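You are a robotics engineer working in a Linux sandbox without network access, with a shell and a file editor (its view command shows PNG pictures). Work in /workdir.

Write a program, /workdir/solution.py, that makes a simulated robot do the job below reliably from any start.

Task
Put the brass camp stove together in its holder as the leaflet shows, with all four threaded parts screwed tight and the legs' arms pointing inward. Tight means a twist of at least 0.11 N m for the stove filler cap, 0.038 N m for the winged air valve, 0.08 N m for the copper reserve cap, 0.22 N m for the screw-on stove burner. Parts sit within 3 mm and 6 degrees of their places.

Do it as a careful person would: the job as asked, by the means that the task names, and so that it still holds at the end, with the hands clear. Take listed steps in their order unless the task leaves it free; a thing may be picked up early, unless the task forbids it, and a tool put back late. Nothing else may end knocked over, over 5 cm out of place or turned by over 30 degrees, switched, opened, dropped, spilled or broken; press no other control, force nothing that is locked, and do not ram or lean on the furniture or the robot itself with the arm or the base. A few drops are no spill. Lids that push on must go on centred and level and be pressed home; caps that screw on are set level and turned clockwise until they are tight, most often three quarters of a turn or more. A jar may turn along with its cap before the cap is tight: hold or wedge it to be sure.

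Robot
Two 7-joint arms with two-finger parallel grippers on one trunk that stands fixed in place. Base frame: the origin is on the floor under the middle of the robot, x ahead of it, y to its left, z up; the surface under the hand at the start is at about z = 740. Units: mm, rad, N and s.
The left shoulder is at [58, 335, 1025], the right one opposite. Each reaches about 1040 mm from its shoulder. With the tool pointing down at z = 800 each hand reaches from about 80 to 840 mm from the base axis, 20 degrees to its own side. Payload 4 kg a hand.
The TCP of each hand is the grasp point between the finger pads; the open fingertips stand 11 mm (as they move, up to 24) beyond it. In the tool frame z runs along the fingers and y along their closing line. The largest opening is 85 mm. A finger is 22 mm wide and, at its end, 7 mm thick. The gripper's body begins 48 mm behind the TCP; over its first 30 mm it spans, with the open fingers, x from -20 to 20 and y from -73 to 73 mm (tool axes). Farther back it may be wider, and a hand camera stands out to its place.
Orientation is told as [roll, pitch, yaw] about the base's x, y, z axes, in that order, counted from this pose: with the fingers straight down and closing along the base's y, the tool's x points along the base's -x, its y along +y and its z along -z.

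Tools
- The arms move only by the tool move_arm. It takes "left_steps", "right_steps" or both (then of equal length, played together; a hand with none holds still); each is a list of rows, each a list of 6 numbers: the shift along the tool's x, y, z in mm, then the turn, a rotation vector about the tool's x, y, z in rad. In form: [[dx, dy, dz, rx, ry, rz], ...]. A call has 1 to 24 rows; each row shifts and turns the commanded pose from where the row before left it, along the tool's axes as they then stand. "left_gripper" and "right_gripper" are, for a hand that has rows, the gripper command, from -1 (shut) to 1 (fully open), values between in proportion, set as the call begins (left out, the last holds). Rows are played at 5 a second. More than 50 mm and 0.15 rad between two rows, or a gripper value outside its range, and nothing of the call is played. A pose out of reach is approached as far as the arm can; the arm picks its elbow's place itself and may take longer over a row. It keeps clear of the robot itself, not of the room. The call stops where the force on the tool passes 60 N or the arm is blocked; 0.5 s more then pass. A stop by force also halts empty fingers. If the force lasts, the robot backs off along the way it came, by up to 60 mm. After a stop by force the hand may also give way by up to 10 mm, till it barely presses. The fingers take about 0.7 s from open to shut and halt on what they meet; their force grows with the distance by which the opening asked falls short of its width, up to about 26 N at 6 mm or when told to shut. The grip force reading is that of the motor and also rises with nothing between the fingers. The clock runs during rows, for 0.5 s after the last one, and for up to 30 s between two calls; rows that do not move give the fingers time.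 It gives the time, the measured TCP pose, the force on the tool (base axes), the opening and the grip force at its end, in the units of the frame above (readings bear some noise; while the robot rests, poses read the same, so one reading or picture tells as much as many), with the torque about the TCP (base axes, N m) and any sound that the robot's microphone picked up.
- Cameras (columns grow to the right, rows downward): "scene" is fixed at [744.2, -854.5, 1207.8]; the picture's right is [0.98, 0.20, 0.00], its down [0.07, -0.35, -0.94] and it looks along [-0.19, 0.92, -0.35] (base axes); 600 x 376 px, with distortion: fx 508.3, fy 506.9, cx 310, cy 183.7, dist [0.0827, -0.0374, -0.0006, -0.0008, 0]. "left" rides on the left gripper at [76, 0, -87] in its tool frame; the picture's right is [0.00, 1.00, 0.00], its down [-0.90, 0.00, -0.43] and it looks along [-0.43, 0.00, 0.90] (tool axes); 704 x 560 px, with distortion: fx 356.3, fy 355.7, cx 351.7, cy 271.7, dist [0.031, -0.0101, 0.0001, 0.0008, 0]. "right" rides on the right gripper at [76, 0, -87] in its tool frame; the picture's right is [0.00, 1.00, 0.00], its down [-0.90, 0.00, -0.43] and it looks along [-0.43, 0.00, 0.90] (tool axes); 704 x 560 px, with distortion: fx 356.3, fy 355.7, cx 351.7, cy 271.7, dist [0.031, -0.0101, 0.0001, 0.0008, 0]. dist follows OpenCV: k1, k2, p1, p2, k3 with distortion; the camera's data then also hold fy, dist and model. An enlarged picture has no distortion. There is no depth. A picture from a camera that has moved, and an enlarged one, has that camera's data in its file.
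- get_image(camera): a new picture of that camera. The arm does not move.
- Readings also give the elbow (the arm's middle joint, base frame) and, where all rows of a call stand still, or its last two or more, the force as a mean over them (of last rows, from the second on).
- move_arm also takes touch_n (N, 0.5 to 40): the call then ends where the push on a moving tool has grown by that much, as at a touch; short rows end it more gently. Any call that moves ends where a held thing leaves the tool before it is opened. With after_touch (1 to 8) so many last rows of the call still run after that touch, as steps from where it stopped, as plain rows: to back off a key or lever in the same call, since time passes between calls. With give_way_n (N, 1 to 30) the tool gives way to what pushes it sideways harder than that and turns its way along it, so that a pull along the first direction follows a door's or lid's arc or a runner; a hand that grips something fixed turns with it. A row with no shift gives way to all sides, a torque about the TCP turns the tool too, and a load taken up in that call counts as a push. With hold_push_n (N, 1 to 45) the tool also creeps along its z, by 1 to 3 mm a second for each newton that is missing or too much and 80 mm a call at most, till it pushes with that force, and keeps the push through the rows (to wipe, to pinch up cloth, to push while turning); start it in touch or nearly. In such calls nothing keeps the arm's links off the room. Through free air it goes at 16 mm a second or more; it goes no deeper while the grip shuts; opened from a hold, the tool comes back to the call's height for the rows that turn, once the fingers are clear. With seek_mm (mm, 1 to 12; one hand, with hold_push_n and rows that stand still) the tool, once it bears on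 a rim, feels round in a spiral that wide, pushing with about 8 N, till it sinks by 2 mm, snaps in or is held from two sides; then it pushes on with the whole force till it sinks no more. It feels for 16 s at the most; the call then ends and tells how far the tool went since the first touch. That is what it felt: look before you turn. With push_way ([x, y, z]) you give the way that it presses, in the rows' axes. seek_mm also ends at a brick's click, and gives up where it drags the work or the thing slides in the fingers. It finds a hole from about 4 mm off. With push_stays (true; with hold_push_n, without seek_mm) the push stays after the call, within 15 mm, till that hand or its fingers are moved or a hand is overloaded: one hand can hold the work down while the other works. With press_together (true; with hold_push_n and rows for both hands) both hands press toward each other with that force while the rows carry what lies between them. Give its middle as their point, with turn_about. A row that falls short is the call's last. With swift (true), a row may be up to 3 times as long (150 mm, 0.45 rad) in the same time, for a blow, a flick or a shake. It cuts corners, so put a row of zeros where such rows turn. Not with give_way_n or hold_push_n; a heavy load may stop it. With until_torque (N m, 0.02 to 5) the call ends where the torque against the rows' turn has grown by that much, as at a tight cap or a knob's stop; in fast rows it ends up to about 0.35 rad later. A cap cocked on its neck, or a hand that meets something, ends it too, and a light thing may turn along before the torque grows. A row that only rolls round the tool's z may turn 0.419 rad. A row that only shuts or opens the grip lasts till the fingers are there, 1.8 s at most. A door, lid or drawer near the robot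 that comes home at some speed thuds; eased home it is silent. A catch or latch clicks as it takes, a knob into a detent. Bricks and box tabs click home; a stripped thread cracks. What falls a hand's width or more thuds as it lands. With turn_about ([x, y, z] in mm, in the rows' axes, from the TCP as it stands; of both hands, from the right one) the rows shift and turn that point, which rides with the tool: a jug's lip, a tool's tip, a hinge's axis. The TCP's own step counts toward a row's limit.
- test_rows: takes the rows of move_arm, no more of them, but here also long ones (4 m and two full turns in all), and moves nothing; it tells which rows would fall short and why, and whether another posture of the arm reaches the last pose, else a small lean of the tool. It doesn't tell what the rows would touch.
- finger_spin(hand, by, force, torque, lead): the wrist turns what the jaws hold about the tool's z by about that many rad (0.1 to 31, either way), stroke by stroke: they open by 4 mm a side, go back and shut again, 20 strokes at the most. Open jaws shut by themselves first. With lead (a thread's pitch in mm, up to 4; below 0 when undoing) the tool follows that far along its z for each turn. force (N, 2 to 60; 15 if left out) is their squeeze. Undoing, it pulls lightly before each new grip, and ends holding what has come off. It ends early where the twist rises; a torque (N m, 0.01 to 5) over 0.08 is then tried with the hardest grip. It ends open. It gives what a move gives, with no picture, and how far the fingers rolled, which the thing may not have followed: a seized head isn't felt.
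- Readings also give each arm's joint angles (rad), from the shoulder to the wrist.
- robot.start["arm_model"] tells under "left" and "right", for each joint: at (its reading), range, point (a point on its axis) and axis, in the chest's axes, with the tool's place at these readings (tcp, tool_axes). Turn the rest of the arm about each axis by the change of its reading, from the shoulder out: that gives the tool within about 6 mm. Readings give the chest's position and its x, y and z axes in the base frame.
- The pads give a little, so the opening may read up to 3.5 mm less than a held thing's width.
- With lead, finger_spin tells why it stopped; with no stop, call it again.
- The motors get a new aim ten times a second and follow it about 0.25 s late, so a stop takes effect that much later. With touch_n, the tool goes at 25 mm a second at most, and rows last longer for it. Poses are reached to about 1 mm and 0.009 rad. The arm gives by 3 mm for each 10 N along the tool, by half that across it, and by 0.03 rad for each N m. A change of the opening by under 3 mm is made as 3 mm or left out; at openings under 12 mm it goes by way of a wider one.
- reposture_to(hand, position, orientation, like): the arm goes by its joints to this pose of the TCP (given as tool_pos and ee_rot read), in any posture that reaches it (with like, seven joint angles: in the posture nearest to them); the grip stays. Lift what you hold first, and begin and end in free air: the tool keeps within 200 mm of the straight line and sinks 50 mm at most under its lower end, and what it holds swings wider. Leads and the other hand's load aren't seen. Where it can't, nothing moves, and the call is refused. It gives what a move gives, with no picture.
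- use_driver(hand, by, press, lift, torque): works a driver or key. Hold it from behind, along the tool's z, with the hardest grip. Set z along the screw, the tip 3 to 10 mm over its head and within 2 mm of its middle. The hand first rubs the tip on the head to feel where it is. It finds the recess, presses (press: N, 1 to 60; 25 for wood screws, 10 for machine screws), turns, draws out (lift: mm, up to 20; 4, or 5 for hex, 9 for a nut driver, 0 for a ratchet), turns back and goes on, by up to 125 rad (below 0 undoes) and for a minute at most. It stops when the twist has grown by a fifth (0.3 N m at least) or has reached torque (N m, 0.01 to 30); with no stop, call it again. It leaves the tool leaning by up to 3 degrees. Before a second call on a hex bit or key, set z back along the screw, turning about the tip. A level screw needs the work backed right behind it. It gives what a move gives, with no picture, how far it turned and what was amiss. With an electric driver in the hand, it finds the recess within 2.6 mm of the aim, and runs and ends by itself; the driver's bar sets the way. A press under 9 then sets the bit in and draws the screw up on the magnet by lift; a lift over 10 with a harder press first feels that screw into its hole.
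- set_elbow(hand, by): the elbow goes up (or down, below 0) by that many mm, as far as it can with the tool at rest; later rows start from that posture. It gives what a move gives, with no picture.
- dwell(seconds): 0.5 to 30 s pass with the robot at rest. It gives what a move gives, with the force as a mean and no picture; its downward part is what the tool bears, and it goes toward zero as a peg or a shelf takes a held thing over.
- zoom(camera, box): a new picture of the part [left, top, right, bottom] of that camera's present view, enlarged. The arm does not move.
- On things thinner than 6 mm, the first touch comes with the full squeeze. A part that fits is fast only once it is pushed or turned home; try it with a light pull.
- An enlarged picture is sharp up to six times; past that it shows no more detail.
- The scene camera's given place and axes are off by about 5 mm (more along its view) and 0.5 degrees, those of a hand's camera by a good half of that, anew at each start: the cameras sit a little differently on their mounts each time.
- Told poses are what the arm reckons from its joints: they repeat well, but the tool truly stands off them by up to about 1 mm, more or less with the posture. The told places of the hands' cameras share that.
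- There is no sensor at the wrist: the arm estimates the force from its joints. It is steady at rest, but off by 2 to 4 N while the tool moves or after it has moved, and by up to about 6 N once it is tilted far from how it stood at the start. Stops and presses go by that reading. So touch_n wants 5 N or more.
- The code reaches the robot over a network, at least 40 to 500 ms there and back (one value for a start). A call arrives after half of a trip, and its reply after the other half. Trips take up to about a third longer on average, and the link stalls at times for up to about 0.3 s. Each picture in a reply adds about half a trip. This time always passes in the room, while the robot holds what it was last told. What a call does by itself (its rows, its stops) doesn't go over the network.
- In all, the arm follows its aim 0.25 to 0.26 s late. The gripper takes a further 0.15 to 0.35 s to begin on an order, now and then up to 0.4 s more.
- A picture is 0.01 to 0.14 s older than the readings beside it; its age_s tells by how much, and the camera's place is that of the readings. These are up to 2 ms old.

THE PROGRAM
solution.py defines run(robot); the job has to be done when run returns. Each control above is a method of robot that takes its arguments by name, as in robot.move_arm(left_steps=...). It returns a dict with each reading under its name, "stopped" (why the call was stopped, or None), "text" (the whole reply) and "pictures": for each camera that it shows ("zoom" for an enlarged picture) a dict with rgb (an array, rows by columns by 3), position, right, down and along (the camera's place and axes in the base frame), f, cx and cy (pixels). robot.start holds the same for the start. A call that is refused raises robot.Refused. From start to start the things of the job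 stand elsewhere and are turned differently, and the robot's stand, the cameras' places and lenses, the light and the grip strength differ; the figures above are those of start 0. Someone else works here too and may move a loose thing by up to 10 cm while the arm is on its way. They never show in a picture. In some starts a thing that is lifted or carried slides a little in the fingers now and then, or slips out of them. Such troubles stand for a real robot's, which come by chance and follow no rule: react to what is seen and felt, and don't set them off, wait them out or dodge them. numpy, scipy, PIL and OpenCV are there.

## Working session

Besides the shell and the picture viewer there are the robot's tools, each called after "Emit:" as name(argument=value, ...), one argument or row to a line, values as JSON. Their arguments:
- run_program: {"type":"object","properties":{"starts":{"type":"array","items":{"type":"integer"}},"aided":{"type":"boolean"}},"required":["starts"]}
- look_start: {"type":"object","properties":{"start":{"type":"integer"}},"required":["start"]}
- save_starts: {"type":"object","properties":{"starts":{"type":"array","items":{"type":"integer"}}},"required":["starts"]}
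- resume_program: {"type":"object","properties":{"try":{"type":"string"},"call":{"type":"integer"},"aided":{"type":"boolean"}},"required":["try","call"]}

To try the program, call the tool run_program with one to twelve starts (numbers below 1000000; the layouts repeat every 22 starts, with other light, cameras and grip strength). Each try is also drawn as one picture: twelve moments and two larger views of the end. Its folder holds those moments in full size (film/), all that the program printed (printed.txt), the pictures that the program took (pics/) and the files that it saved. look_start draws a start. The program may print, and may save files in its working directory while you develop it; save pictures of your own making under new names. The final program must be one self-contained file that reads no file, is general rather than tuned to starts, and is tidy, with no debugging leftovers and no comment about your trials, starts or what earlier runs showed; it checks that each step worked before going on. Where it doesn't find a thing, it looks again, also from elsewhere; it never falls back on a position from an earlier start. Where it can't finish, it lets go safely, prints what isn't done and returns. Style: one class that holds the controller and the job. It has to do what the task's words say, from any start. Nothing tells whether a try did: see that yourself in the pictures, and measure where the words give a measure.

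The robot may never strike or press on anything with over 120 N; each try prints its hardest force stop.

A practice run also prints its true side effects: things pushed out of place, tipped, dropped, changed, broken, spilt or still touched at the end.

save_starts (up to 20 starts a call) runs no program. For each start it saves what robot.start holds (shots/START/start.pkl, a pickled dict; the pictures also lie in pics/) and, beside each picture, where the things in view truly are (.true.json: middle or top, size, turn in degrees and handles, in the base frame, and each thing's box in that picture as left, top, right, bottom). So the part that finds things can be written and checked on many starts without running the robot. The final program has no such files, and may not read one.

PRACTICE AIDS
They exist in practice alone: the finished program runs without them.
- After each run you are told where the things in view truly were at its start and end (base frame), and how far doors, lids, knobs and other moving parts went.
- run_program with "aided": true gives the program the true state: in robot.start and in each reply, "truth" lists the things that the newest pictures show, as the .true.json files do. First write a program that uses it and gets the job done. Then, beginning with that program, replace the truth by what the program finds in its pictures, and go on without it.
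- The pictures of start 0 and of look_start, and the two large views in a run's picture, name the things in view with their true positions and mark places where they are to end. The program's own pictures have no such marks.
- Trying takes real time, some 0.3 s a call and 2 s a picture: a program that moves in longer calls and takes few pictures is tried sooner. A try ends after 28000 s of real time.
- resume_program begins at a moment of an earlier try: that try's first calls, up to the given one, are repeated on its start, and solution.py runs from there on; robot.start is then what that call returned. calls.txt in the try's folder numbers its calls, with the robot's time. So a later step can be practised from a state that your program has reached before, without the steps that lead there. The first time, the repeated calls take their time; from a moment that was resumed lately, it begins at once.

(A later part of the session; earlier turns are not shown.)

View /tmp/a.png

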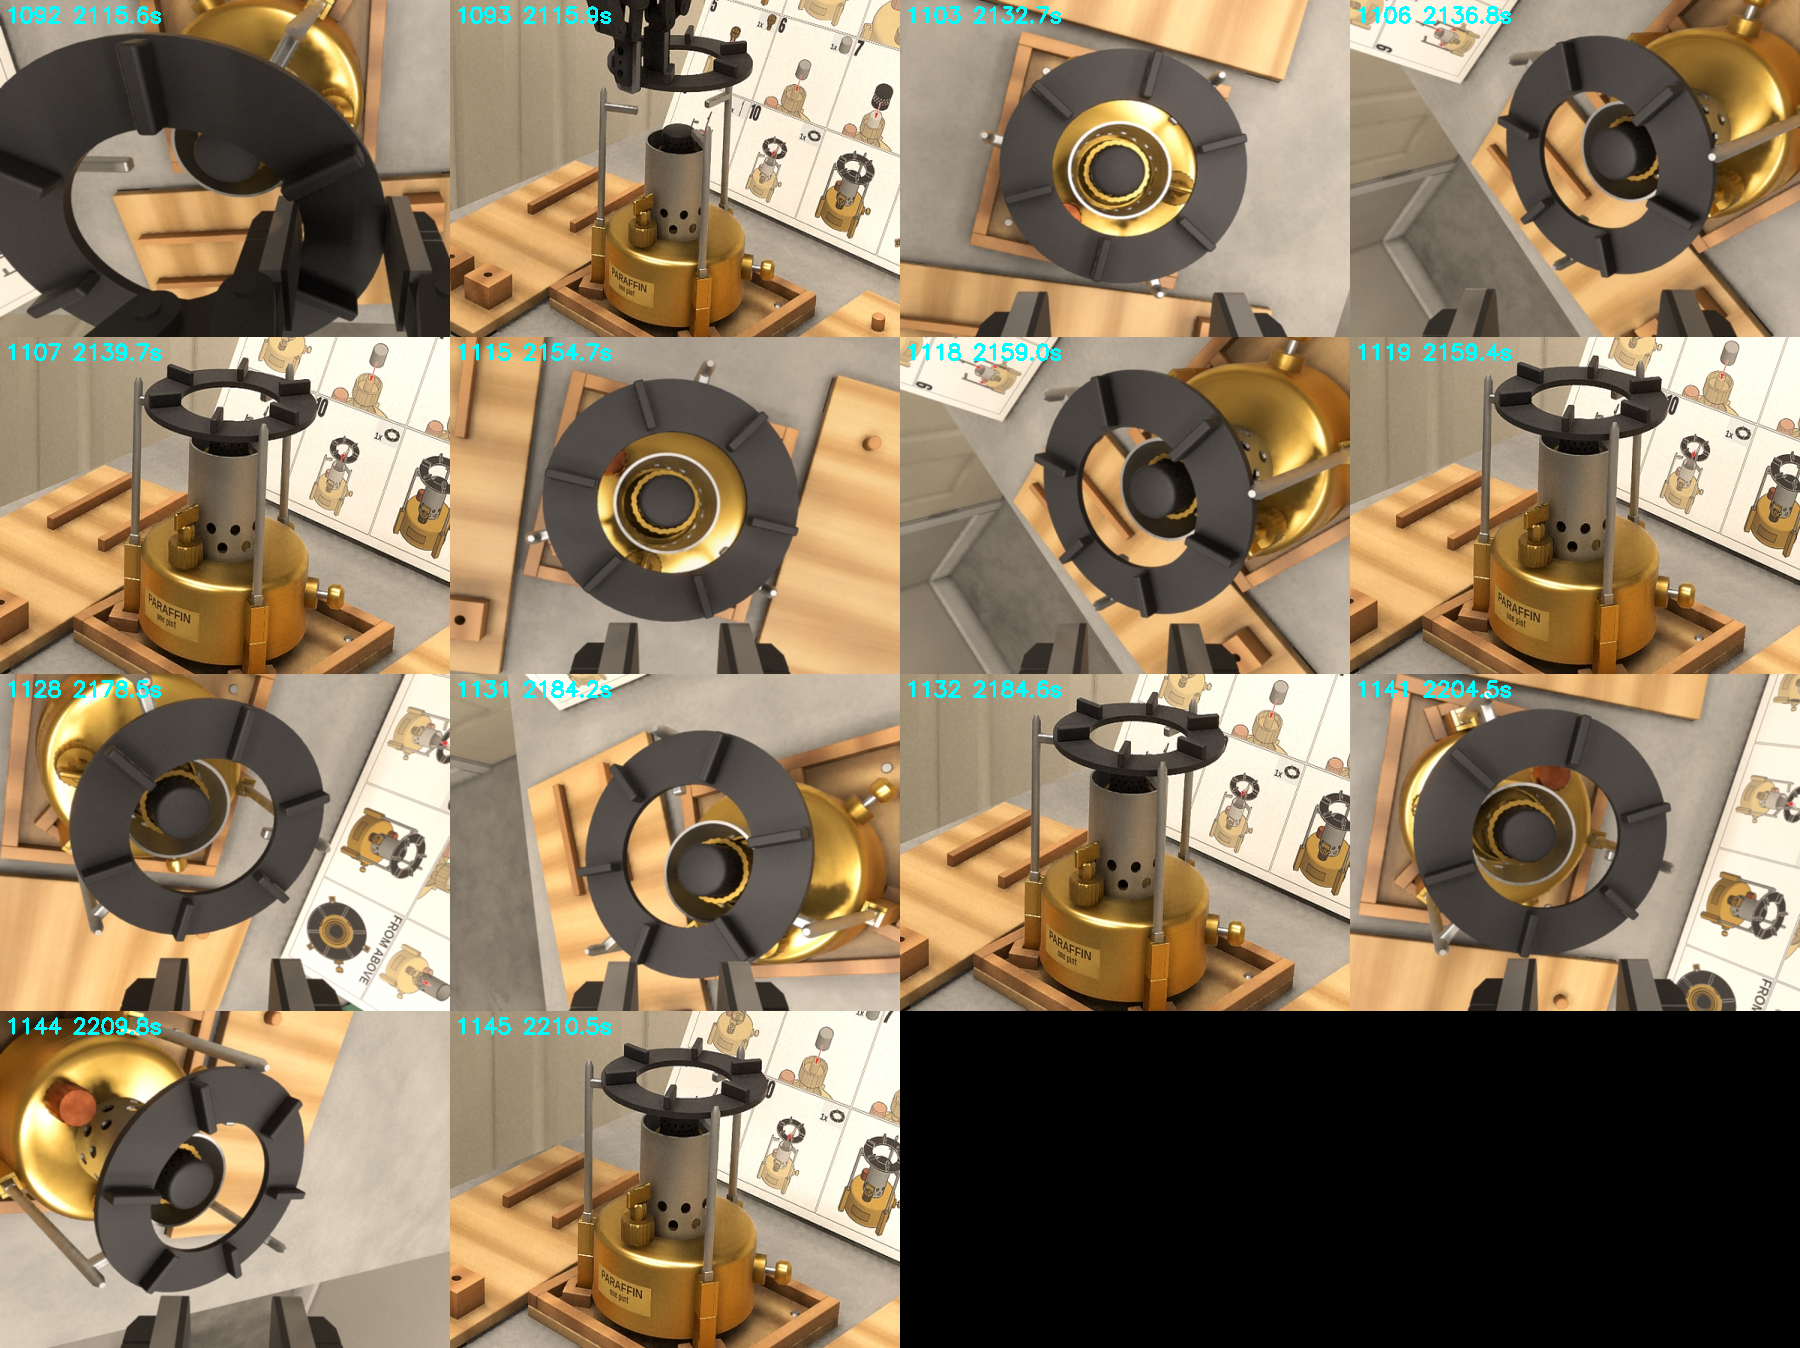

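```bash
cd /workdir; sed -n 225,378p src/40_vision.py
```

```text
    scores = []
    for yaw in range(0, 360, 10):
        cells = np.round(apply(turned(Z, yaw), thing.core)[:, :2] / 10).astype(int)
        scores.append(sum(np.roll(maps[layer], -cell, (0, 1)) for layer, cell in zip(layers, cells)).ravel())
    found, scores = [], np.array(scores)
    for at in peaks(scores.max(0), places, 80, tries):
        poses = [frame(places[at] + Z * base) @ turned(Z, yaw) for yaw in range(0, 360, 6)]
        found += search(thing, poses, lattice(spread(66, 6), spread(66, 6)), views, 7, others, 3)
    fits = [fit(thing, each.pose, views, (12, 12, 0, 0, 0, 6), (4, 3, 2, 1.5, 1.5), others) for each in found]
    for each in fits:
        each.score = each.share * each.count / (each.count + len(thing.edges) / 4) \
            * tint(thing, colour, each.pose, views, others) ** .5
    return sorted(fits, key=lambda each: -each.score)


def find_leaflet(views, others):
    """The leaflet's pose: of the likely ones that with most paper just inside its outline and least just outside."""
    border = LEAFLET.points
    inward = unit(LEAFLET.middle - border)

    def framing(found):
        inside, outside = (vote("paper", apply(found.pose, border + inward * by), views, 4, others) for by in (12, -20))
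        return inside[0].sum() / (inside[1].sum() + 50) - outside[0].sum() / (outside[1].sum() + 1)

    return max(find_large(LEAFLET, "paper", TABLE, views, others, 8), key=lambda each: framing(each) + each.score).pose


def mount_by_fingers(views, mount):
    """A hand camera's pose in the tool frame, as far as its pictures of the fully open fingers tell."""
    half, tip = FULL_OPENING / 2, fingertip(FULL_OPENING)
    side = [(11, tip - PAD_LENGTH), *((8 + 3 * x, tip - 3 + 3 * z) for x, z, _ in circle(12)[:4])]
    side += [(-x, z) for x, z in reversed(side)]
    fingers = shape([prism(side, at, at + 7, pose=turned(X, 90)) for at in (half, -half - 7)], 1)
    views = [Record(**{**vars(view), "pose": mount, "screen": ()}) for view in views]
    found = search(fingers, [np.eye(4)], lattice(spread(12, 1.5), spread(12, 1.5), spread(18, 3)) @ mount[:3, :3].T,
                   views, 1.5)[0]
    return np.linalg.inv(fit(fingers, found.pose, views, (3, 3, 5, .4, .4, .4), (1.5, 1, .6, .4, .3, .3)).pose) @ mount


def calibrate(views, body, by_fingers):
    """The body's pose and a hand camera's pose in the tool frame, from its pictures of the body from many sides."""
    marks, tips = lattice((-60, 60), (-60, 60), (50, 90)), lattice([0], (-45, 45))
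    fits = [fit(BODY, body, [view], (6, 6, 6, 1, 1, 2), (2.5, 1.8, 1.2, .8, .5, .4, .3)) for view in views]
    seen = [project(view, apply(found.pose, marks)) for view, found in zip(views, fits)]

    def unpack(x):
        mount = CAMERA @ frame(x[4:7], Rotation.from_rotvec(x[7:] / 500).as_matrix())
        for view in views:
            view.pose = view.carrier @ mount
        return frame((*body[:2, 3] + x[1:3], BODY_FOOT + x[3]), body[:3, :3]) @ turned(Z, x[0]), mount

    def misses(x):
        pose, mount = unpack(x)
        points = apply(pose, marks)
        off_tips = (apply(np.linalg.inv(mount), tips) - apply(np.linalg.inv(by_fingers), tips)) * [3, 3, 1.2]
        off_body = [(project(view, points) - uv).ravel() * pixel_size(view, points[0]) * found.share
                    for view, found, uv in zip(views, fits, seen)]
        return np.concatenate([x[3:] / [2, 6, 6, 6, 3, 3, 3], off_tips.ravel(), *off_body])

    return unpack(optimize.least_squares(misses, np.zeros(10), loss="soft_l1", f_scale=.5).x)


def lying(kind, rests, step):
    """Turns that tilt and roll a part as listed and point it every way, about step degrees apart."""
    turns = []
    for tilt, roll in rests:
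        count = int(360 * np.sin(np.radians(tilt)) / step)
        ways = np.arange(count) * 360 / count if count else kind.looks
        turns += [turned(Z, way) @ turned(Y, tilt) @ turned(Z, roll) @ frame(-kind.shape.middle) for way in ways]
    return turns


def in_the_open(kind, pose, solids):
    """The share of a part that lies outside the solids."""
    return (distance(solids, apply(pose, kind.shape.core)) > 0).mean()


def best_fits(kind, found, views, grain, others, rough=True):
    """Fits a part from each of these finds, rough or nearly exact; the fits that explain most come first."""
    freedom = np.repeat([2 * grain, np.degrees(3 * grain / kind.size)], 3) if rough else (1, 1, 1, 1, 1, 4)
    steps = grain * np.array([.6, .45, .3, .2, .15] if rough else [.25, .2, .15, .15])
    fits = [fit(kind.shape, each.pose, views, freedom, steps, others) for each in found]
    for each in fits:
        each.tint = tint(kind.shape, kind.colour, each.pose, views, others)
        each.score = each.share * each.count / (each.count + len(kind.shape.edges) / 8) * min(1, .2 + 1.3 * each.tint)
        each.score *= max(1 - 2 * (heights(kind, each.pose, others) < -.5 - grain).mean(), .4)
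        each.score *= np.interp(in_the_open(kind, each.pose, others), (.6, .78), (.5, 1))
    return sorted(fits, key=lambda each: -each.score)


def closest_fit(kind, pose, views, others):
    """The pose of a part in close pictures: as expected if that fits well, else any way it may lie there."""
    pose = shifted(pose, Z * max(-np.percentile(heights(kind, pose, others), 10), 0))
    found = best_fits(kind, [Record(pose=pose)], views, 2, others)
    if kind.thread and found[0].score < .6 and pose[2, 2] > .99:
        poses = [plumb(pose) @ turned(Z, roll) for roll in spread(12, 3)]
        upright = search(kind.shape, poses, lattice(*[spread(3.6, .6)] * 3), views, .7, others)
        upright = best_fits(kind, upright, views, 2, others, rough=False)
        found = upright if upright[0].score > found[0].score - .02 else found
    shifts = lattice(spread(12, 2), spread(12, 2), spread(6, 2))
    middle = frame(apply(pose, kind.shape.middle))
    leaning = [(tilt, roll) for tilt in np.linspace(0, 180, 9)[1:-1] for roll in (kind.looks if kind is VALVE else [0])]
    for rests, step in ((kind.rests, np.clip(340 / kind.size, 5, 22)), (leaning, 22)):
        if found[0].score < .5:
            poses = [middle @ turn for turn in lying(kind, rests, step)]
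            found += best_fits(kind, search(kind.shape, poses, shifts, views, 2, others, 5), views, 2, others)
            found.sort(key=lambda each: -each.score)
    best, lead = found[0], 1
    if kind in (RESERVE, INNER, OUTER, CUP, WINDSHIELD):
        flipped = Record(pose=best.pose @ frame(2 * kind.shape.middle) @ turned(X, 180))
        both = [best, *best_fits(kind, [flipped], views, 2, others)]
        signs = [right_way_round(kind, each, views, others) for each in both]
        best, lead = both[np.argmax(signs)], np.ptp(signs)
    best.sure = lead > .12
    return best


def right_way_round(kind, found, views, others):
    """How much speaks for a fit of a round part, against the same fit end for end."""
    if kind is CUP:
        return found.share + .04 * found.pose[2, 2]
    if kind is WINDSHIELD:
        return 1.5 * holes_below(found.pose, views, others)
    return mouth_below(kind, found.pose, views, others)


def mouth_below(kind, pose, views, others):
    """How much the pictures speak for a cap's mouth being at the lower end of this pose, not at the upper one."""
    total, out = 0.0, circle(36)
    for view, (z, way) in itertools.product(views, ((0, -1), (2 * kind.shape.middle[2], 1))):
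        points = apply(pose, out * kind.shape.solids[0].bore + Z * z)
        sights = unit(view.pose[:3, 3] - points)
        facing = way * sights @ pose[:3, 2]
        seen = (facing > .1) & shows(view, points + way * pose[:3, 2], others)
        if seen.sum() > 5:
            across = unit(np.cross(np.cross(out, Z) @ pose[:3, :3].T, sights))
            offsets, strengths, step = edges_near(view, points[seen], across[seen], .35)
            rim = (strengths * np.exp(-(offsets / step) ** 2 / 8)).max(1)
            total -= way * facing[seen] @ (rim - .5) / len(points)
    return total


def holes_below(pose, views, others):
    """How much the windshield's wall looks perforated near its lower end."""
    changes = [0.0]
    for view, radius, height in itertools.product(views, (27.2, 29.3), (9, 11, 16, 18)):
        points = apply(pose, circle(120) * radius + Z * height)
        seen = shows(view, points, [*others, *placed(WINDSHIELD.shape.solids, pose)])
        light = colours(view, points, .5).mean(1)
        changes += list(abs(light - np.roll(light, 2))[seen & np.roll(seen, 2)])
    return np.percentile(changes, 85)


def held_fit(kind, tool, in_hand, views, others):
```

```bash
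cd /workdir; ls; wc -l src/*; cat build.sh; cat src/40_vision.py
```

```text
__pycache__
build.sh
dev
pics
runs
shots
solution.py
src
start0
    12 src/00_head.py
   219 src/10_geometry.py
   127 src/20_things.py
   240 src/30_arm.py
   238 src/35_grasp.py
   505 src/40_vision.py
   716 src/50_job.py
  2057 total
#!/bin/sh
# build.sh [dev files...]
cd /workdir; cat src/[0-8]*.py "$@" > solution.py; python3 -m py_compile solution.py


# ---------------------------------------------------------------- finding shapes in pictures

CELL = 2.5


def make_view(picture, screen=()):
    """A picture ready for measuring; screen holds the solids of the hand that may be in it."""
    u, _, v = np.linalg.svd(np.c_[picture["right"], picture["down"], picture["along"]])
    levels = [cv2.GaussianBlur(np.log(picture["rgb"].astype(np.float32) + 20), (0, 0), .6)]
    for _ in range(4):
        levels.append(cv2.pyrDown(levels[-1]))
    return Record(pose=frame(picture["position"], u @ v), levels=levels, maps={}, white=np.zeros(3), screen=screen,
                  f=np.array([picture["f"], picture.get("fy", picture["f"])]),
                  centre=np.array([picture["cx"], picture["cy"]]), bend=picture.get("dist", (0, 0))[:2],
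                  size=np.array(picture["rgb"].shape[1::-1]))


def project(view, points):
    p = (points - view.pose[:3, 3]) @ view.pose[:3, :3]
    flat = p[..., :2] / np.maximum(p[..., 2:], 1)
    r2 = np.minimum((flat * flat).sum(-1, keepdims=True), 2)
    return flat * (1 + view.bend[0] * r2 + view.bend[1] * r2 * r2) * view.f + view.centre


def shows(view, points, others=()):
    """Tells for each point whether it lies in the picture with nothing before it."""
    uv = project(view, points)
    seen = ((uv > 3) & (uv < view.size - 4)).all(1)
    if seen.any():
        seen[seen] = ~hidden([*view.screen, *others], points[seen], view.pose[:3, 3])
    return seen


def pixel_size(view, point):
    return max((point - view.pose[:3, 3]) @ view.pose[:3, 2], 50) / view.f[0]


def level_for(view, point, millimetres):
    return int(np.clip(np.log2(millimetres / pixel_size(view, point)) + .3, 0, 4))


def sample(image, uv):
    grid = uv.reshape(-1, uv.shape[-2], 2).astype(np.float32)
    values = cv2.remap(image, grid, None, cv2.INTER_LINEAR, borderMode=cv2.BORDER_REPLICATE)
    return values.reshape(*uv.shape[:-1], -1)


def in_the_way(view, point, size, solids):
    """Those solids that stand near the line of sight to a thing of this size."""
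    line = point + np.linspace(0, 1, 16)[:, None] * unit(view.pose[:3, 3] - point) * 240
    return [s for s in solids if distance([s], line).min() < size + 10]


def visible_outline(thing, pose, view, others):
    points, across = outline(thing, pose, view.pose[:3, 3])
    seen = shows(view, points + unit(view.pose[:3, 3] - points) * 2.5, others) if len(points) else []
    return points[seen], across[seen]


def edges_near(view, points, across, step):
    """Offsets and strengths of the picture's edges on short lines across the given edge points."""
    middle = points.mean(0)
    step = max(step, .75 * pixel_size(view, middle))
    level = level_for(view, middle, step)
    along = np.cross(unit(view.pose[:3, 3] - points), across)
    k = np.arange(-9, 10)
    uv = project(view, points)
    du, dv = (project(view, points + way * step) - uv for way in (across, along))
    grid = uv[:, None, None] + k[:, None, None] * du[:, None, None] + np.arange(-2, 3)[:, None] * dv[:, None, None]
    values = sample(view.levels[level], grid.reshape(len(points), -1, 2) / 2 ** level)
    values = values.reshape(len(points), len(k), 5, 3).mean(2)
    slope = np.linalg.norm(values[:, 2:] - values[:, :-2], axis=-1)
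    a, b, c = slope[:, 1:-3], slope[:, 2:-2], slope[:, 3:-1]
    rise = np.maximum(b - np.minimum(slope[:, :-4], slope[:, 4:]), 0) * ((b >= a) & (b > c))
    offsets = (k[3:-3] + np.clip(.5 * (a - c) / np.minimum(a - 2 * b + c, -1e-6), -.5, .5)) * step
    return offsets, rise ** 2 / (rise ** 2 + .06 ** 2), step


def fit(thing, pose, views, freedom, steps, others=(), axes=np.eye(3), swell=.1):
    """Moves a shape until its edges lie on those in the pictures.

    freedom is how far it may be off: three shifts (mm) and three turns (degrees), in the given axes;
    swell is how much wider or narrower than it is the shape may look.
    The result tells the share of its edges that were found, and their surplus over those that were not.
    """
    stiff = (np.r_[np.array(freedom) * np.repeat([1, np.pi / 180], 3), swell] + 1e-5) ** -2
    size = np.linalg.norm(thing.points - thing.middle, axis=1).max()
    blocks = [in_the_way(view, apply(pose, thing.middle), size, others) for view in views]
    moved = np.zeros(7)
    for step in steps:
        middle = apply(pose, thing.middle)
        rows = []
        for view, block in zip(views, blocks):
            points, across = visible_outline(thing, pose, view, block)
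            if len(points) > 5:
                offsets, strengths, used = edges_near(view, points, across, step)
                rows.append(np.c_[across @ axes, np.cross(points - middle, across) @ axes, np.ones(len(points)),
                                  np.full(len(points), used), offsets, strengths])
        if not rows:
            return Record(pose=pose, share=0.0, surplus=0.0, count=0)
        rates, used, offsets, strengths = np.split(np.vstack(rows), [7, 8, 21], axis=1)
        change = np.zeros(7)
        for width in (2.4, 1.8, 1.4, 1.1, 1.0):
            pull = strengths * np.exp(-.5 * ((offsets - (rates @ change)[:, None]) / (width * used)) ** 2)
            total = pull.sum(1)
            weight = total / (total + .15) / (4 * used[:, 0] ** 2)
            aim = (pull * offsets).sum(1) / (total + 1e-9)
            change = np.linalg.solve(rates.T @ (rates * weight[:, None]) + np.diag(stiff),
                                     rates.T @ (weight * aim) - stiff * moved)
        moved[:6] += change[:6]
        turn = Rotation.from_rotvec(axes @ change[3:6]).as_matrix()
        pose = frame(middle + axes @ change[:3], turn) @ frame(-middle) @ pose
    found = pull.max(1)
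    return Record(pose=pose, share=float(found.mean()), surplus=float((found - .4).sum()), count=len(found))


def edge_maps(view, level):
    """For eight directions, how much each pixel looks like an edge across that direction."""
    if level not in view.maps:
        gx, gy = (cv2.Sobel(view.levels[level], -1, *order) / 4 for order in ((1, 0), (0, 1)))
        xx, xy, yy = (gx * gx).sum(2), (gx * gy).sum(2), (gy * gy).sum(2)
        power = xx + yy + 1e-9
        maps = [((xx * c * c + 2 * xy * c * s + yy * s * s) / power) ** 4 * power / (power + .12 ** 2)
                for c, s in ((np.cos(at), np.sin(at)) for at in np.arange(8) * np.pi / 8)]
        view.maps[level] = np.pad(255 * np.array(maps), ((0, 0), (1, 1), (1, 1)), constant_values=50).astype(np.uint8)
    return view.maps[level]


def search(thing, poses, shifts, views, grain, others=(), keep=4):
    """Tries each pose with each shift and gives the best few; grain is the spacing of the shifts."""
    middle = apply(poses[0], thing.middle) + shifts.mean(0)
    size = np.linalg.norm(thing.points - thing.middle, axis=1).max()
    blocks = [in_the_way(view, middle, size, others) for view in views]
    ranked = []
    for pose in poses:
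        total, weight = np.zeros(len(shifts)), .3
        for view, block in zip(views, blocks):
            points, across = outline(thing, pose, view.pose[:3, 3])
            every = max(1, len(points) // 70)
            points, across = points[::every], across[::every]
            seen = shows(view, points + unit(view.pose[:3, 3] - points) * (2.5 + 2 * grain), block)
            if seen.sum() < 6:
                continue
            points, across = points[seen], across[seen]
            level = level_for(view, middle, grain * .7)
            maps = edge_maps(view, level)
            way = project(view, points + across) - project(view, points)
            bins = np.round(np.arctan2(way[:, 1], way[:, 0]) * 8 / np.pi).astype(int) % 8
            uv = np.clip(project(view, points + shifts[:, None]) / 2 ** level + 1.5, 0,
                         np.array(maps.shape[:0:-1]) - 1).astype(int)
            total += maps[bins, uv[..., 1], uv[..., 0]].sum(1) / 255 / len(seen)
            weight += seen.mean()
        ranked.append((total.max() / weight, shifted(pose, shifts[total.argmax()])))
    ranked.sort(key=lambda entry: -entry[0])
    return [Record(pose=pose, share=share) for share, pose in ranked[:keep]]


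def colours(view, points, millimetres):
    """Log colours at the points, with the camera's cast taken out."""
    level = level_for(view, points.mean(0), millimetres)
    uv = project(view, points) / 2 ** level
    rows = np.resize(uv, (-(-len(uv) // 500), 500, 2))
    return sample(view.levels[level], rows).reshape(-1, 3)[:len(uv)] - view.white


def greyest(logs):
    """The middle colour of the greyer half of these."""
    strength = np.linalg.norm(logs - logs.mean(1, keepdims=True), axis=1)
    return np.median(logs[strength <= np.median(strength)], axis=0)


def likeness(colour, logs):
    """How well log colours, counted from the table's grey, suit a material: from 0 to 1."""
    def above(value, limit, soft):
        return 1 / (1 + np.exp(np.clip((limit - value) / soft, -30, 30)))

    red, yellow, light = logs[:, 0] - logs[:, 1], logs[:, 1] - logs[:, 2], logs.mean(1)
    gold, warmth = yellow - 1.5 * red, red + yellow
    return {"brass": lambda: above(gold, .12, .025) * above(yellow, .25, .04),
            "copper": lambda: above(-gold, .2, .03) * above(red, .2, .03),
            "black": lambda: above(-light, .45, .06) * above(-warmth, -.15, .04),
            "steel": lambda: above(-abs(gold), -.16, .025) * above(-warmth, -.55, .06),
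            "wood": lambda: above(warmth, .22, .04) * above(-abs(gold), -.14, .025),
            "green": lambda: above(-red, .15, .03),
            "paper": lambda: above(light, .12, .04) * above(-warmth, -.18, .04)}[colour]()


def vote(colour, points, views, millimetres, others=()):
    """How well each point shows a material in those pictures that see it, and how many do."""
    total, count = np.zeros(len(points)), np.zeros(len(points))
    for view in views:
        seen = shows(view, points, others)
        if seen.any():
            total[seen] += likeness(colour, colours(view, points[seen], millimetres))
            count += seen
    return total, count


def tint(thing, colour, pose, views, others=()):
    """The share of a thing that shows its colour."""
    total, count = vote(colour, apply(pose, thing.core), views, 1, others)
    return total.sum() / (count.sum() + 3)


def peaks(scores, places, apart, count):
    """Indices of the best places that lie so far apart."""
    scores, found = scores.copy(), []
    while len(found) < count and scores.max(initial=0) > 0:
        found.append(scores.argmax())
        scores[np.linalg.norm(places - places[found[-1]], axis=1) < apart] = 0
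    return found


def find_large(thing, colour, base, views, others=(), tries=5):
    """A thing that stands level with its origin at this height, anywhere before the robot."""
    xs, ys = np.arange(100, 1200, 10.0), np.arange(-650, 650, 10.0)
    places, maps = lattice(xs, ys), {}
    layers = np.round(thing.core[:, 2] / 25) * 25
    for layer in set(layers):
        points = places + Z * (base + layer)
        total, count = vote(colour, points, views, 6, others)
        maps[layer] = (total / (count + 1) * (distance(others, points) > 0)).reshape(len(xs), -1)
    scores = []
    for yaw in range(0, 360, 10):
        cells = np.round(apply(turned(Z, yaw), thing.core)[:, :2] / 10).astype(int)
        scores.append(sum(np.roll(maps[layer], -cell, (0, 1)) for layer, cell in zip(layers, cells)).ravel())
    found, scores = [], np.array(scores)
    for at in peaks(scores.max(0), places, 80, tries):
        poses = [frame(places[at] + Z * base) @ turned(Z, yaw) for yaw in range(0, 360, 6)]
        found += search(thing, poses, lattice(spread(66, 6), spread(66, 6)), views, 7, others, 3)
    fits = [fit(thing, each.pose, views, (12, 12, 0, 0, 0, 6), (4, 3, 2, 1.5, 1.5), others) for each in found]
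    for each in fits:
        each.score = each.share * each.count / (each.count + len(thing.edges) / 4) \
            * tint(thing, colour, each.pose, views, others) ** .5
    return sorted(fits, key=lambda each: -each.score)


def find_leaflet(views, others):
    """The leaflet's pose: of the likely ones that with most paper just inside its outline and least just outside."""
    border = LEAFLET.points
    inward = unit(LEAFLET.middle - border)

    def framing(found):
        inside, outside = (vote("paper", apply(found.pose, border + inward * by), views, 4, others) for by in (12, -20))
        return inside[0].sum() / (inside[1].sum() + 50) - outside[0].sum() / (outside[1].sum() + 1)

    return max(find_large(LEAFLET, "paper", TABLE, views, others, 8), key=lambda each: framing(each) + each.score).pose


def mount_by_fingers(views, mount):
    """A hand camera's pose in the tool frame, as far as its pictures of the fully open fingers tell."""
    half, tip = FULL_OPENING / 2, fingertip(FULL_OPENING)
    side = [(11, tip - PAD_LENGTH), *((8 + 3 * x, tip - 3 + 3 * z) for x, z, _ in circle(12)[:4])]
    side += [(-x, z) for x, z in reversed(side)]
    fingers = shape([prism(side, at, at + 7, pose=turned(X, 90)) for at in (half, -half - 7)], 1)
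    views = [Record(**{**vars(view), "pose": mount, "screen": ()}) for view in views]
    found = search(fingers, [np.eye(4)], lattice(spread(12, 1.5), spread(12, 1.5), spread(18, 3)) @ mount[:3, :3].T,
                   views, 1.5)[0]
    return np.linalg.inv(fit(fingers, found.pose, views, (3, 3, 5, .4, .4, .4), (1.5, 1, .6, .4, .3, .3)).pose) @ mount


def calibrate(views, body, by_fingers):
    """The body's pose and a hand camera's pose in the tool frame, from its pictures of the body from many sides."""
    marks, tips = lattice((-60, 60), (-60, 60), (50, 90)), lattice([0], (-45, 45))
    fits = [fit(BODY, body, [view], (6, 6, 6, 1, 1, 2), (2.5, 1.8, 1.2, .8, .5, .4, .3)) for view in views]
    seen = [project(view, apply(found.pose, marks)) for view, found in zip(views, fits)]

    def unpack(x):
        mount = CAMERA @ frame(x[4:7], Rotation.from_rotvec(x[7:] / 500).as_matrix())
        for view in views:
            view.pose = view.carrier @ mount
        return frame((*body[:2, 3] + x[1:3], BODY_FOOT + x[3]), body[:3, :3]) @ turned(Z, x[0]), mount

    def misses(x):
        pose, mount = unpack(x)
        points = apply(pose, marks)
        off_tips = (apply(np.linalg.inv(mount), tips) - apply(np.linalg.inv(by_fingers), tips)) * [3, 3, 1.2]
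        off_body = [(project(view, points) - uv).ravel() * pixel_size(view, points[0]) * found.share
                    for view, found, uv in zip(views, fits, seen)]
        return np.concatenate([x[3:] / [2, 6, 6, 6, 3, 3, 3], off_tips.ravel(), *off_body])

    return unpack(optimize.least_squares(misses, np.zeros(10), loss="soft_l1", f_scale=.5).x)


def lying(kind, rests, step):
    """Turns that tilt and roll a part as listed and point it every way, about step degrees apart."""
    turns = []
    for tilt, roll in rests:
        count = int(360 * np.sin(np.radians(tilt)) / step)
        ways = np.arange(count) * 360 / count if count else kind.looks
        turns += [turned(Z, way) @ turned(Y, tilt) @ turned(Z, roll) @ frame(-kind.shape.middle) for way in ways]
    return turns


def in_the_open(kind, pose, solids):
    """The share of a part that lies outside the solids."""
    return (distance(solids, apply(pose, kind.shape.core)) > 0).mean()


def best_fits(kind, found, views, grain, others, rough=True):
    """Fits a part from each of these finds, rough or nearly exact; the fits that explain most come first."""
    freedom = np.repeat([2 * grain, np.degrees(3 * grain / kind.size)], 3) if rough else (1, 1, 1, 1, 1, 4)
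    steps = grain * np.array([.6, .45, .3, .2, .15] if rough else [.25, .2, .15, .15])
    fits = [fit(kind.shape, each.pose, views, freedom, steps, others) for each in found]
    for each in fits:
        each.tint = tint(kind.shape, kind.colour, each.pose, views, others)
        each.score = each.share * each.count / (each.count + len(kind.shape.edges) / 8) * min(1, .2 + 1.3 * each.tint)
        each.score *= max(1 - 2 * (heights(kind, each.pose, others) < -.5 - grain).mean(), .4)
        each.score *= np.interp(in_the_open(kind, each.pose, others), (.6, .78), (.5, 1))
    return sorted(fits, key=lambda each: -each.score)


def closest_fit(kind, pose, views, others):
    """The pose of a part in close pictures: as expected if that fits well, else any way it may lie there."""
    pose = shifted(pose, Z * max(-np.percentile(heights(kind, pose, others), 10), 0))
    found = best_fits(kind, [Record(pose=pose)], views, 2, others)
    if kind.thread and found[0].score < .6 and pose[2, 2] > .99:
        poses = [plumb(pose) @ turned(Z, roll) for roll in spread(12, 3)]
        upright = search(kind.shape, poses, lattice(*[spread(3.6, .6)] * 3), views, .7, others)
        upright = best_fits(kind, upright, views, 2, others, rough=False)
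        found = upright if upright[0].score > found[0].score - .02 else found
    shifts = lattice(spread(12, 2), spread(12, 2), spread(6, 2))
    middle = frame(apply(pose, kind.shape.middle))
    leaning = [(tilt, roll) for tilt in np.linspace(0, 180, 9)[1:-1] for roll in (kind.looks if kind is VALVE else [0])]
    for rests, step in ((kind.rests, np.clip(340 / kind.size, 5, 22)), (leaning, 22)):
        if found[0].score < .5:
            poses = [middle @ turn for turn in lying(kind, rests, step)]
            found += best_fits(kind, search(kind.shape, poses, shifts, views, 2, others, 5), views, 2, others)
            found.sort(key=lambda each: -each.score)
    best, lead = found[0], 1
    if kind in (RESERVE, INNER, OUTER, CUP, WINDSHIELD):
        flipped = Record(pose=best.pose @ frame(2 * kind.shape.middle) @ turned(X, 180))
        both = [best, *best_fits(kind, [flipped], views, 2, others)]
        signs = [right_way_round(kind, each, views, others) for each in both]
        best, lead = both[np.argmax(signs)], np.ptp(signs)
    best.sure = lead > .12
    return best


def right_way_round(kind, found, views, others):
    """How much speaks for a fit of a round part, against the same fit end for end."""
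    if kind is CUP:
        return found.share + .04 * found.pose[2, 2]
    if kind is WINDSHIELD:
        return 1.5 * holes_below(found.pose, views, others)
    return mouth_below(kind, found.pose, views, others)


def mouth_below(kind, pose, views, others):
    """How much the pictures speak for a cap's mouth being at the lower end of this pose, not at the upper one."""
    total, out = 0.0, circle(36)
    for view, (z, way) in itertools.product(views, ((0, -1), (2 * kind.shape.middle[2], 1))):
        points = apply(pose, out * kind.shape.solids[0].bore + Z * z)
        sights = unit(view.pose[:3, 3] - points)
        facing = way * sights @ pose[:3, 2]
        seen = (facing > .1) & shows(view, points + way * pose[:3, 2], others)
        if seen.sum() > 5:
            across = unit(np.cross(np.cross(out, Z) @ pose[:3, :3].T, sights))
            offsets, strengths, step = edges_near(view, points[seen], across[seen], .35)
            rim = (strengths * np.exp(-(offsets / step) ** 2 / 8)).max(1)
            total -= way * facing[seen] @ (rim - .5) / len(points)
    return total


def holes_below(pose, views, others):
    """How much the windshield's wall looks perforated near its lower end."""
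    changes = [0.0]
    for view, radius, height in itertools.product(views, (27.2, 29.3), (9, 11, 16, 18)):
        points = apply(pose, circle(120) * radius + Z * height)
        seen = shows(view, points, [*others, *placed(WINDSHIELD.shape.solids, pose)])
        light = colours(view, points, .5).mean(1)
        changes += list(abs(light - np.roll(light, 2))[seen & np.roll(seen, 2)])
    return np.percentile(changes, 85)


def held_fit(kind, tool, in_hand, views, others):
    """The pose of a part between the fingers, where it can only slide and turn along the pads."""
    axes = tool[:3, :3]
    fine = fit(kind.shape, tool @ in_hand, views, (1, .3, 2, .5, 3, 1), (1.2, .8, .5, .3, .25), others, axes)
    poses = [tool @ turned(Y, pivot) @ in_hand for pivot in spread(24, min(6, 200 / kind.size))]
    slides = lattice((-8, 0, 8), [0], range(-9, 22 if kind.size < 40 else 34, 6))
    found = [each for slide in slides for each in search(
        kind.shape, [shifted(pose, axes @ slide) for pose in poses],
        lattice(spread(4, 2), [0], spread(2, 2)) @ axes.T, views, 2, others, 1)]
    slid = [fit(kind.shape, each.pose, views, (3, .3, 3, .5, 5, 1), (1.5, 1, .6, .3, .25), others, axes)
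            for each in found]
    best, margin = max(slid, key=lambda each: each.surplus), .025 if len(views) > 1 else .1
    return best if best.share > .33 and best.surplus > fine.surplus + margin * fine.count else fine


def squeezed(planned, actual):
    """A part's pose in the hand once the pads have centred it as planned; along the pads it stays as it was."""
    off = np.linalg.inv(planned) @ actual
    planned = planned @ turned(Z, heading(off[:3, 0] + np.cross(off[:3, 1], Z)))
    off = actual @ np.linalg.inv(planned)
    return frame(off[:3, 3] * [1, 0, 1]) @ turned(Y, np.degrees(turn_between(np.eye(4), off)[1])) @ planned


def ground(solids, places):
    """The places, set down on the highest wide top under each."""
    places = np.c_[places[:, :2], np.full(len(places), TABLE)]
    for s in solids:
        if s.radius > 100 and s.pose[2, 2] > .99 and s.z[1] - s.z[0] < 20:
            top = s.pose[2, 3] + s.z[1]
            places[(distance([s], places * [1, 1, 0] + Z * (top - .5)) < 0) & (places[:, 2] < top), 2] = top
    return places


def heights(kind, pose, solids):
    """How high the points of a part lie over the tops under them."""
    points = apply(pose, kind.shape.points)
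    return (points - ground(solids, points))[:, 2]


def standing_out(image, mask):
    """How far each cell's colour is from the usual one near it; cells at the mask's rim are not judged."""
    filled = np.where(mask[..., None], image, np.median(image[mask], axis=0))
    usual = cv2.medianBlur(np.clip(filled * 80 + 128.5, 0, 255).astype(np.uint8), 39) / 80 - 1.6
    return np.where(cv2.erode(mask.astype(np.uint8), np.ones((5, 5))), np.linalg.norm(image - usual, axis=2), np.inf)


def chart(views, middle, reach, solids):
    """A map of the flat tops round a place: what each picture shows there and how much that stands out in all."""
    axis = spread(reach, CELL)
    places = ground(solids, middle + lattice(axis, axis)).reshape(len(axis), -1, 3)
    odd, layers = np.full(places.shape[:2], np.inf), []
    for view in views:
        seen = shows(view, places.reshape(-1, 3) + Z, solids).reshape(odd.shape)
        if seen.any():
            image = np.zeros(places.shape, np.float32)
            image[seen] = colours(view, places[seen], CELL * .7)
            layers.append((seen, image[seen]))
            for top in set(places[seen, 2]):
                odd = np.minimum(odd, standing_out(image, seen & (places[..., 2] == top)))
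    return Record(places=places, layers=layers, odd=np.where(odd < 9, np.clip(odd / .25, 0, 1), .4))


def coloured(area, colour):
    """How well each cell of a chart shows a material."""
    total, count = np.zeros(area.odd.shape), np.full(area.odd.shape, .3)
    for seen, logs in area.layers:
        total[seen] += likeness(colour, logs)
        count += seen
    return total / count


def heaps(area):
    """Solids round the heaps of green cloth in a charted area."""
    cloth = cv2.morphologyEx((coloured(area, "green") > .55).astype(np.uint8), cv2.MORPH_OPEN, np.ones((5, 5)))
    count, labels = cv2.connectedComponents(cloth)
    patches = [area.places[labels == label, :2] for label in range(1, count)]
    return [prism(cells[spatial.ConvexHull(cells).vertices], TABLE, TABLE + 130)
            for cells in patches if len(cells) > 200]


def beyond(corners, points):
    """How far each point lies outside the corners' convex outline, seen from above."""
    walls = spatial.ConvexHull(corners[:, :2]).equations
    return (points[..., :2] @ walls[:, :2].T + walls[:, 2]).max(-1)


def footprint(kind, turn):
    """A filter for a chart that answers to a part's outline with nothing round it."""
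    axis = spread(kind.size + 16, CELL)
    away = beyond(apply(turn, kind.shape.points), lattice(axis, axis)).reshape(len(axis), -1)
    inside, halo = away < 1, (away > 6) & (away < 14)
    return inside / inside.sum() - .6 * halo / halo.sum()


def plugged(solids):
    return [Record(**{**vars(s), "bore": 0}) for s in solids]


def resting_turns(kind):
    """All the poses in which a part can rest on the plane z = 0 with its middle over the origin."""
    turns = lying(kind, kind.rests, np.clip(400 / kind.size, 6, 24))
    return [shifted(turn, -Z * apply(turn, kind.shape.points)[:, 2].min()) for turn in turns]


def lures(kind, area, marks, others):
    """The places in a charted area that look most like a part, each with how much it does."""
    free = np.minimum(*(distance(plugged(others), area.places + Z * height) for height in (7, 16))) > 3
    near_kit = np.interp(beyond(marks, area.places), (60, 140), (1, .4))
    signs = coloured(area, kind.colour) * (.15 + area.odd) * free * near_kit
    lure = np.max([cv2.filter2D(signs, -1, footprint(kind, turn)) for turn in resting_turns(kind)], axis=0).ravel()
    places = area.places.reshape(-1, 3)
    best = peaks(lure, places, min(kind.size + 8, 32), 45 if kind is INNER else 20 if kind.colour == "steel" else 6)
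    return [(places[at], lure[at]) for at in best if lure[at] > .25 * lure.max()]


def hunt(kind, spots, views, others):
    """The likeliest poses of a part that rests near one of these places, one for each place."""
    turns, found = resting_turns(kind), []
    shifts = lattice(*[spread(min(6 + kind.size / 3, 21), 3)] * 2, (0, 4, 9))
    for place, lure in spots:
        near = [view for view in views if shows(view, place[None] + Z * 10)[0]]
        if near:
            poses = [shifted(turn, place) for turn in turns]
            best = best_fits(kind, search(kind.shape, poses, shifts, near, 3, others, 3), near, 3, others)[0]
            best.promise = best.score * lure ** .5 * in_the_open(kind, best.pose, plugged(others))
            found.append(best)
    middles = np.array([apply(each.pose, kind.shape.middle) for each in found])
    return [found[at] for at in peaks(np.array([each.promise for each in found]), middles, 15, 10)]
```

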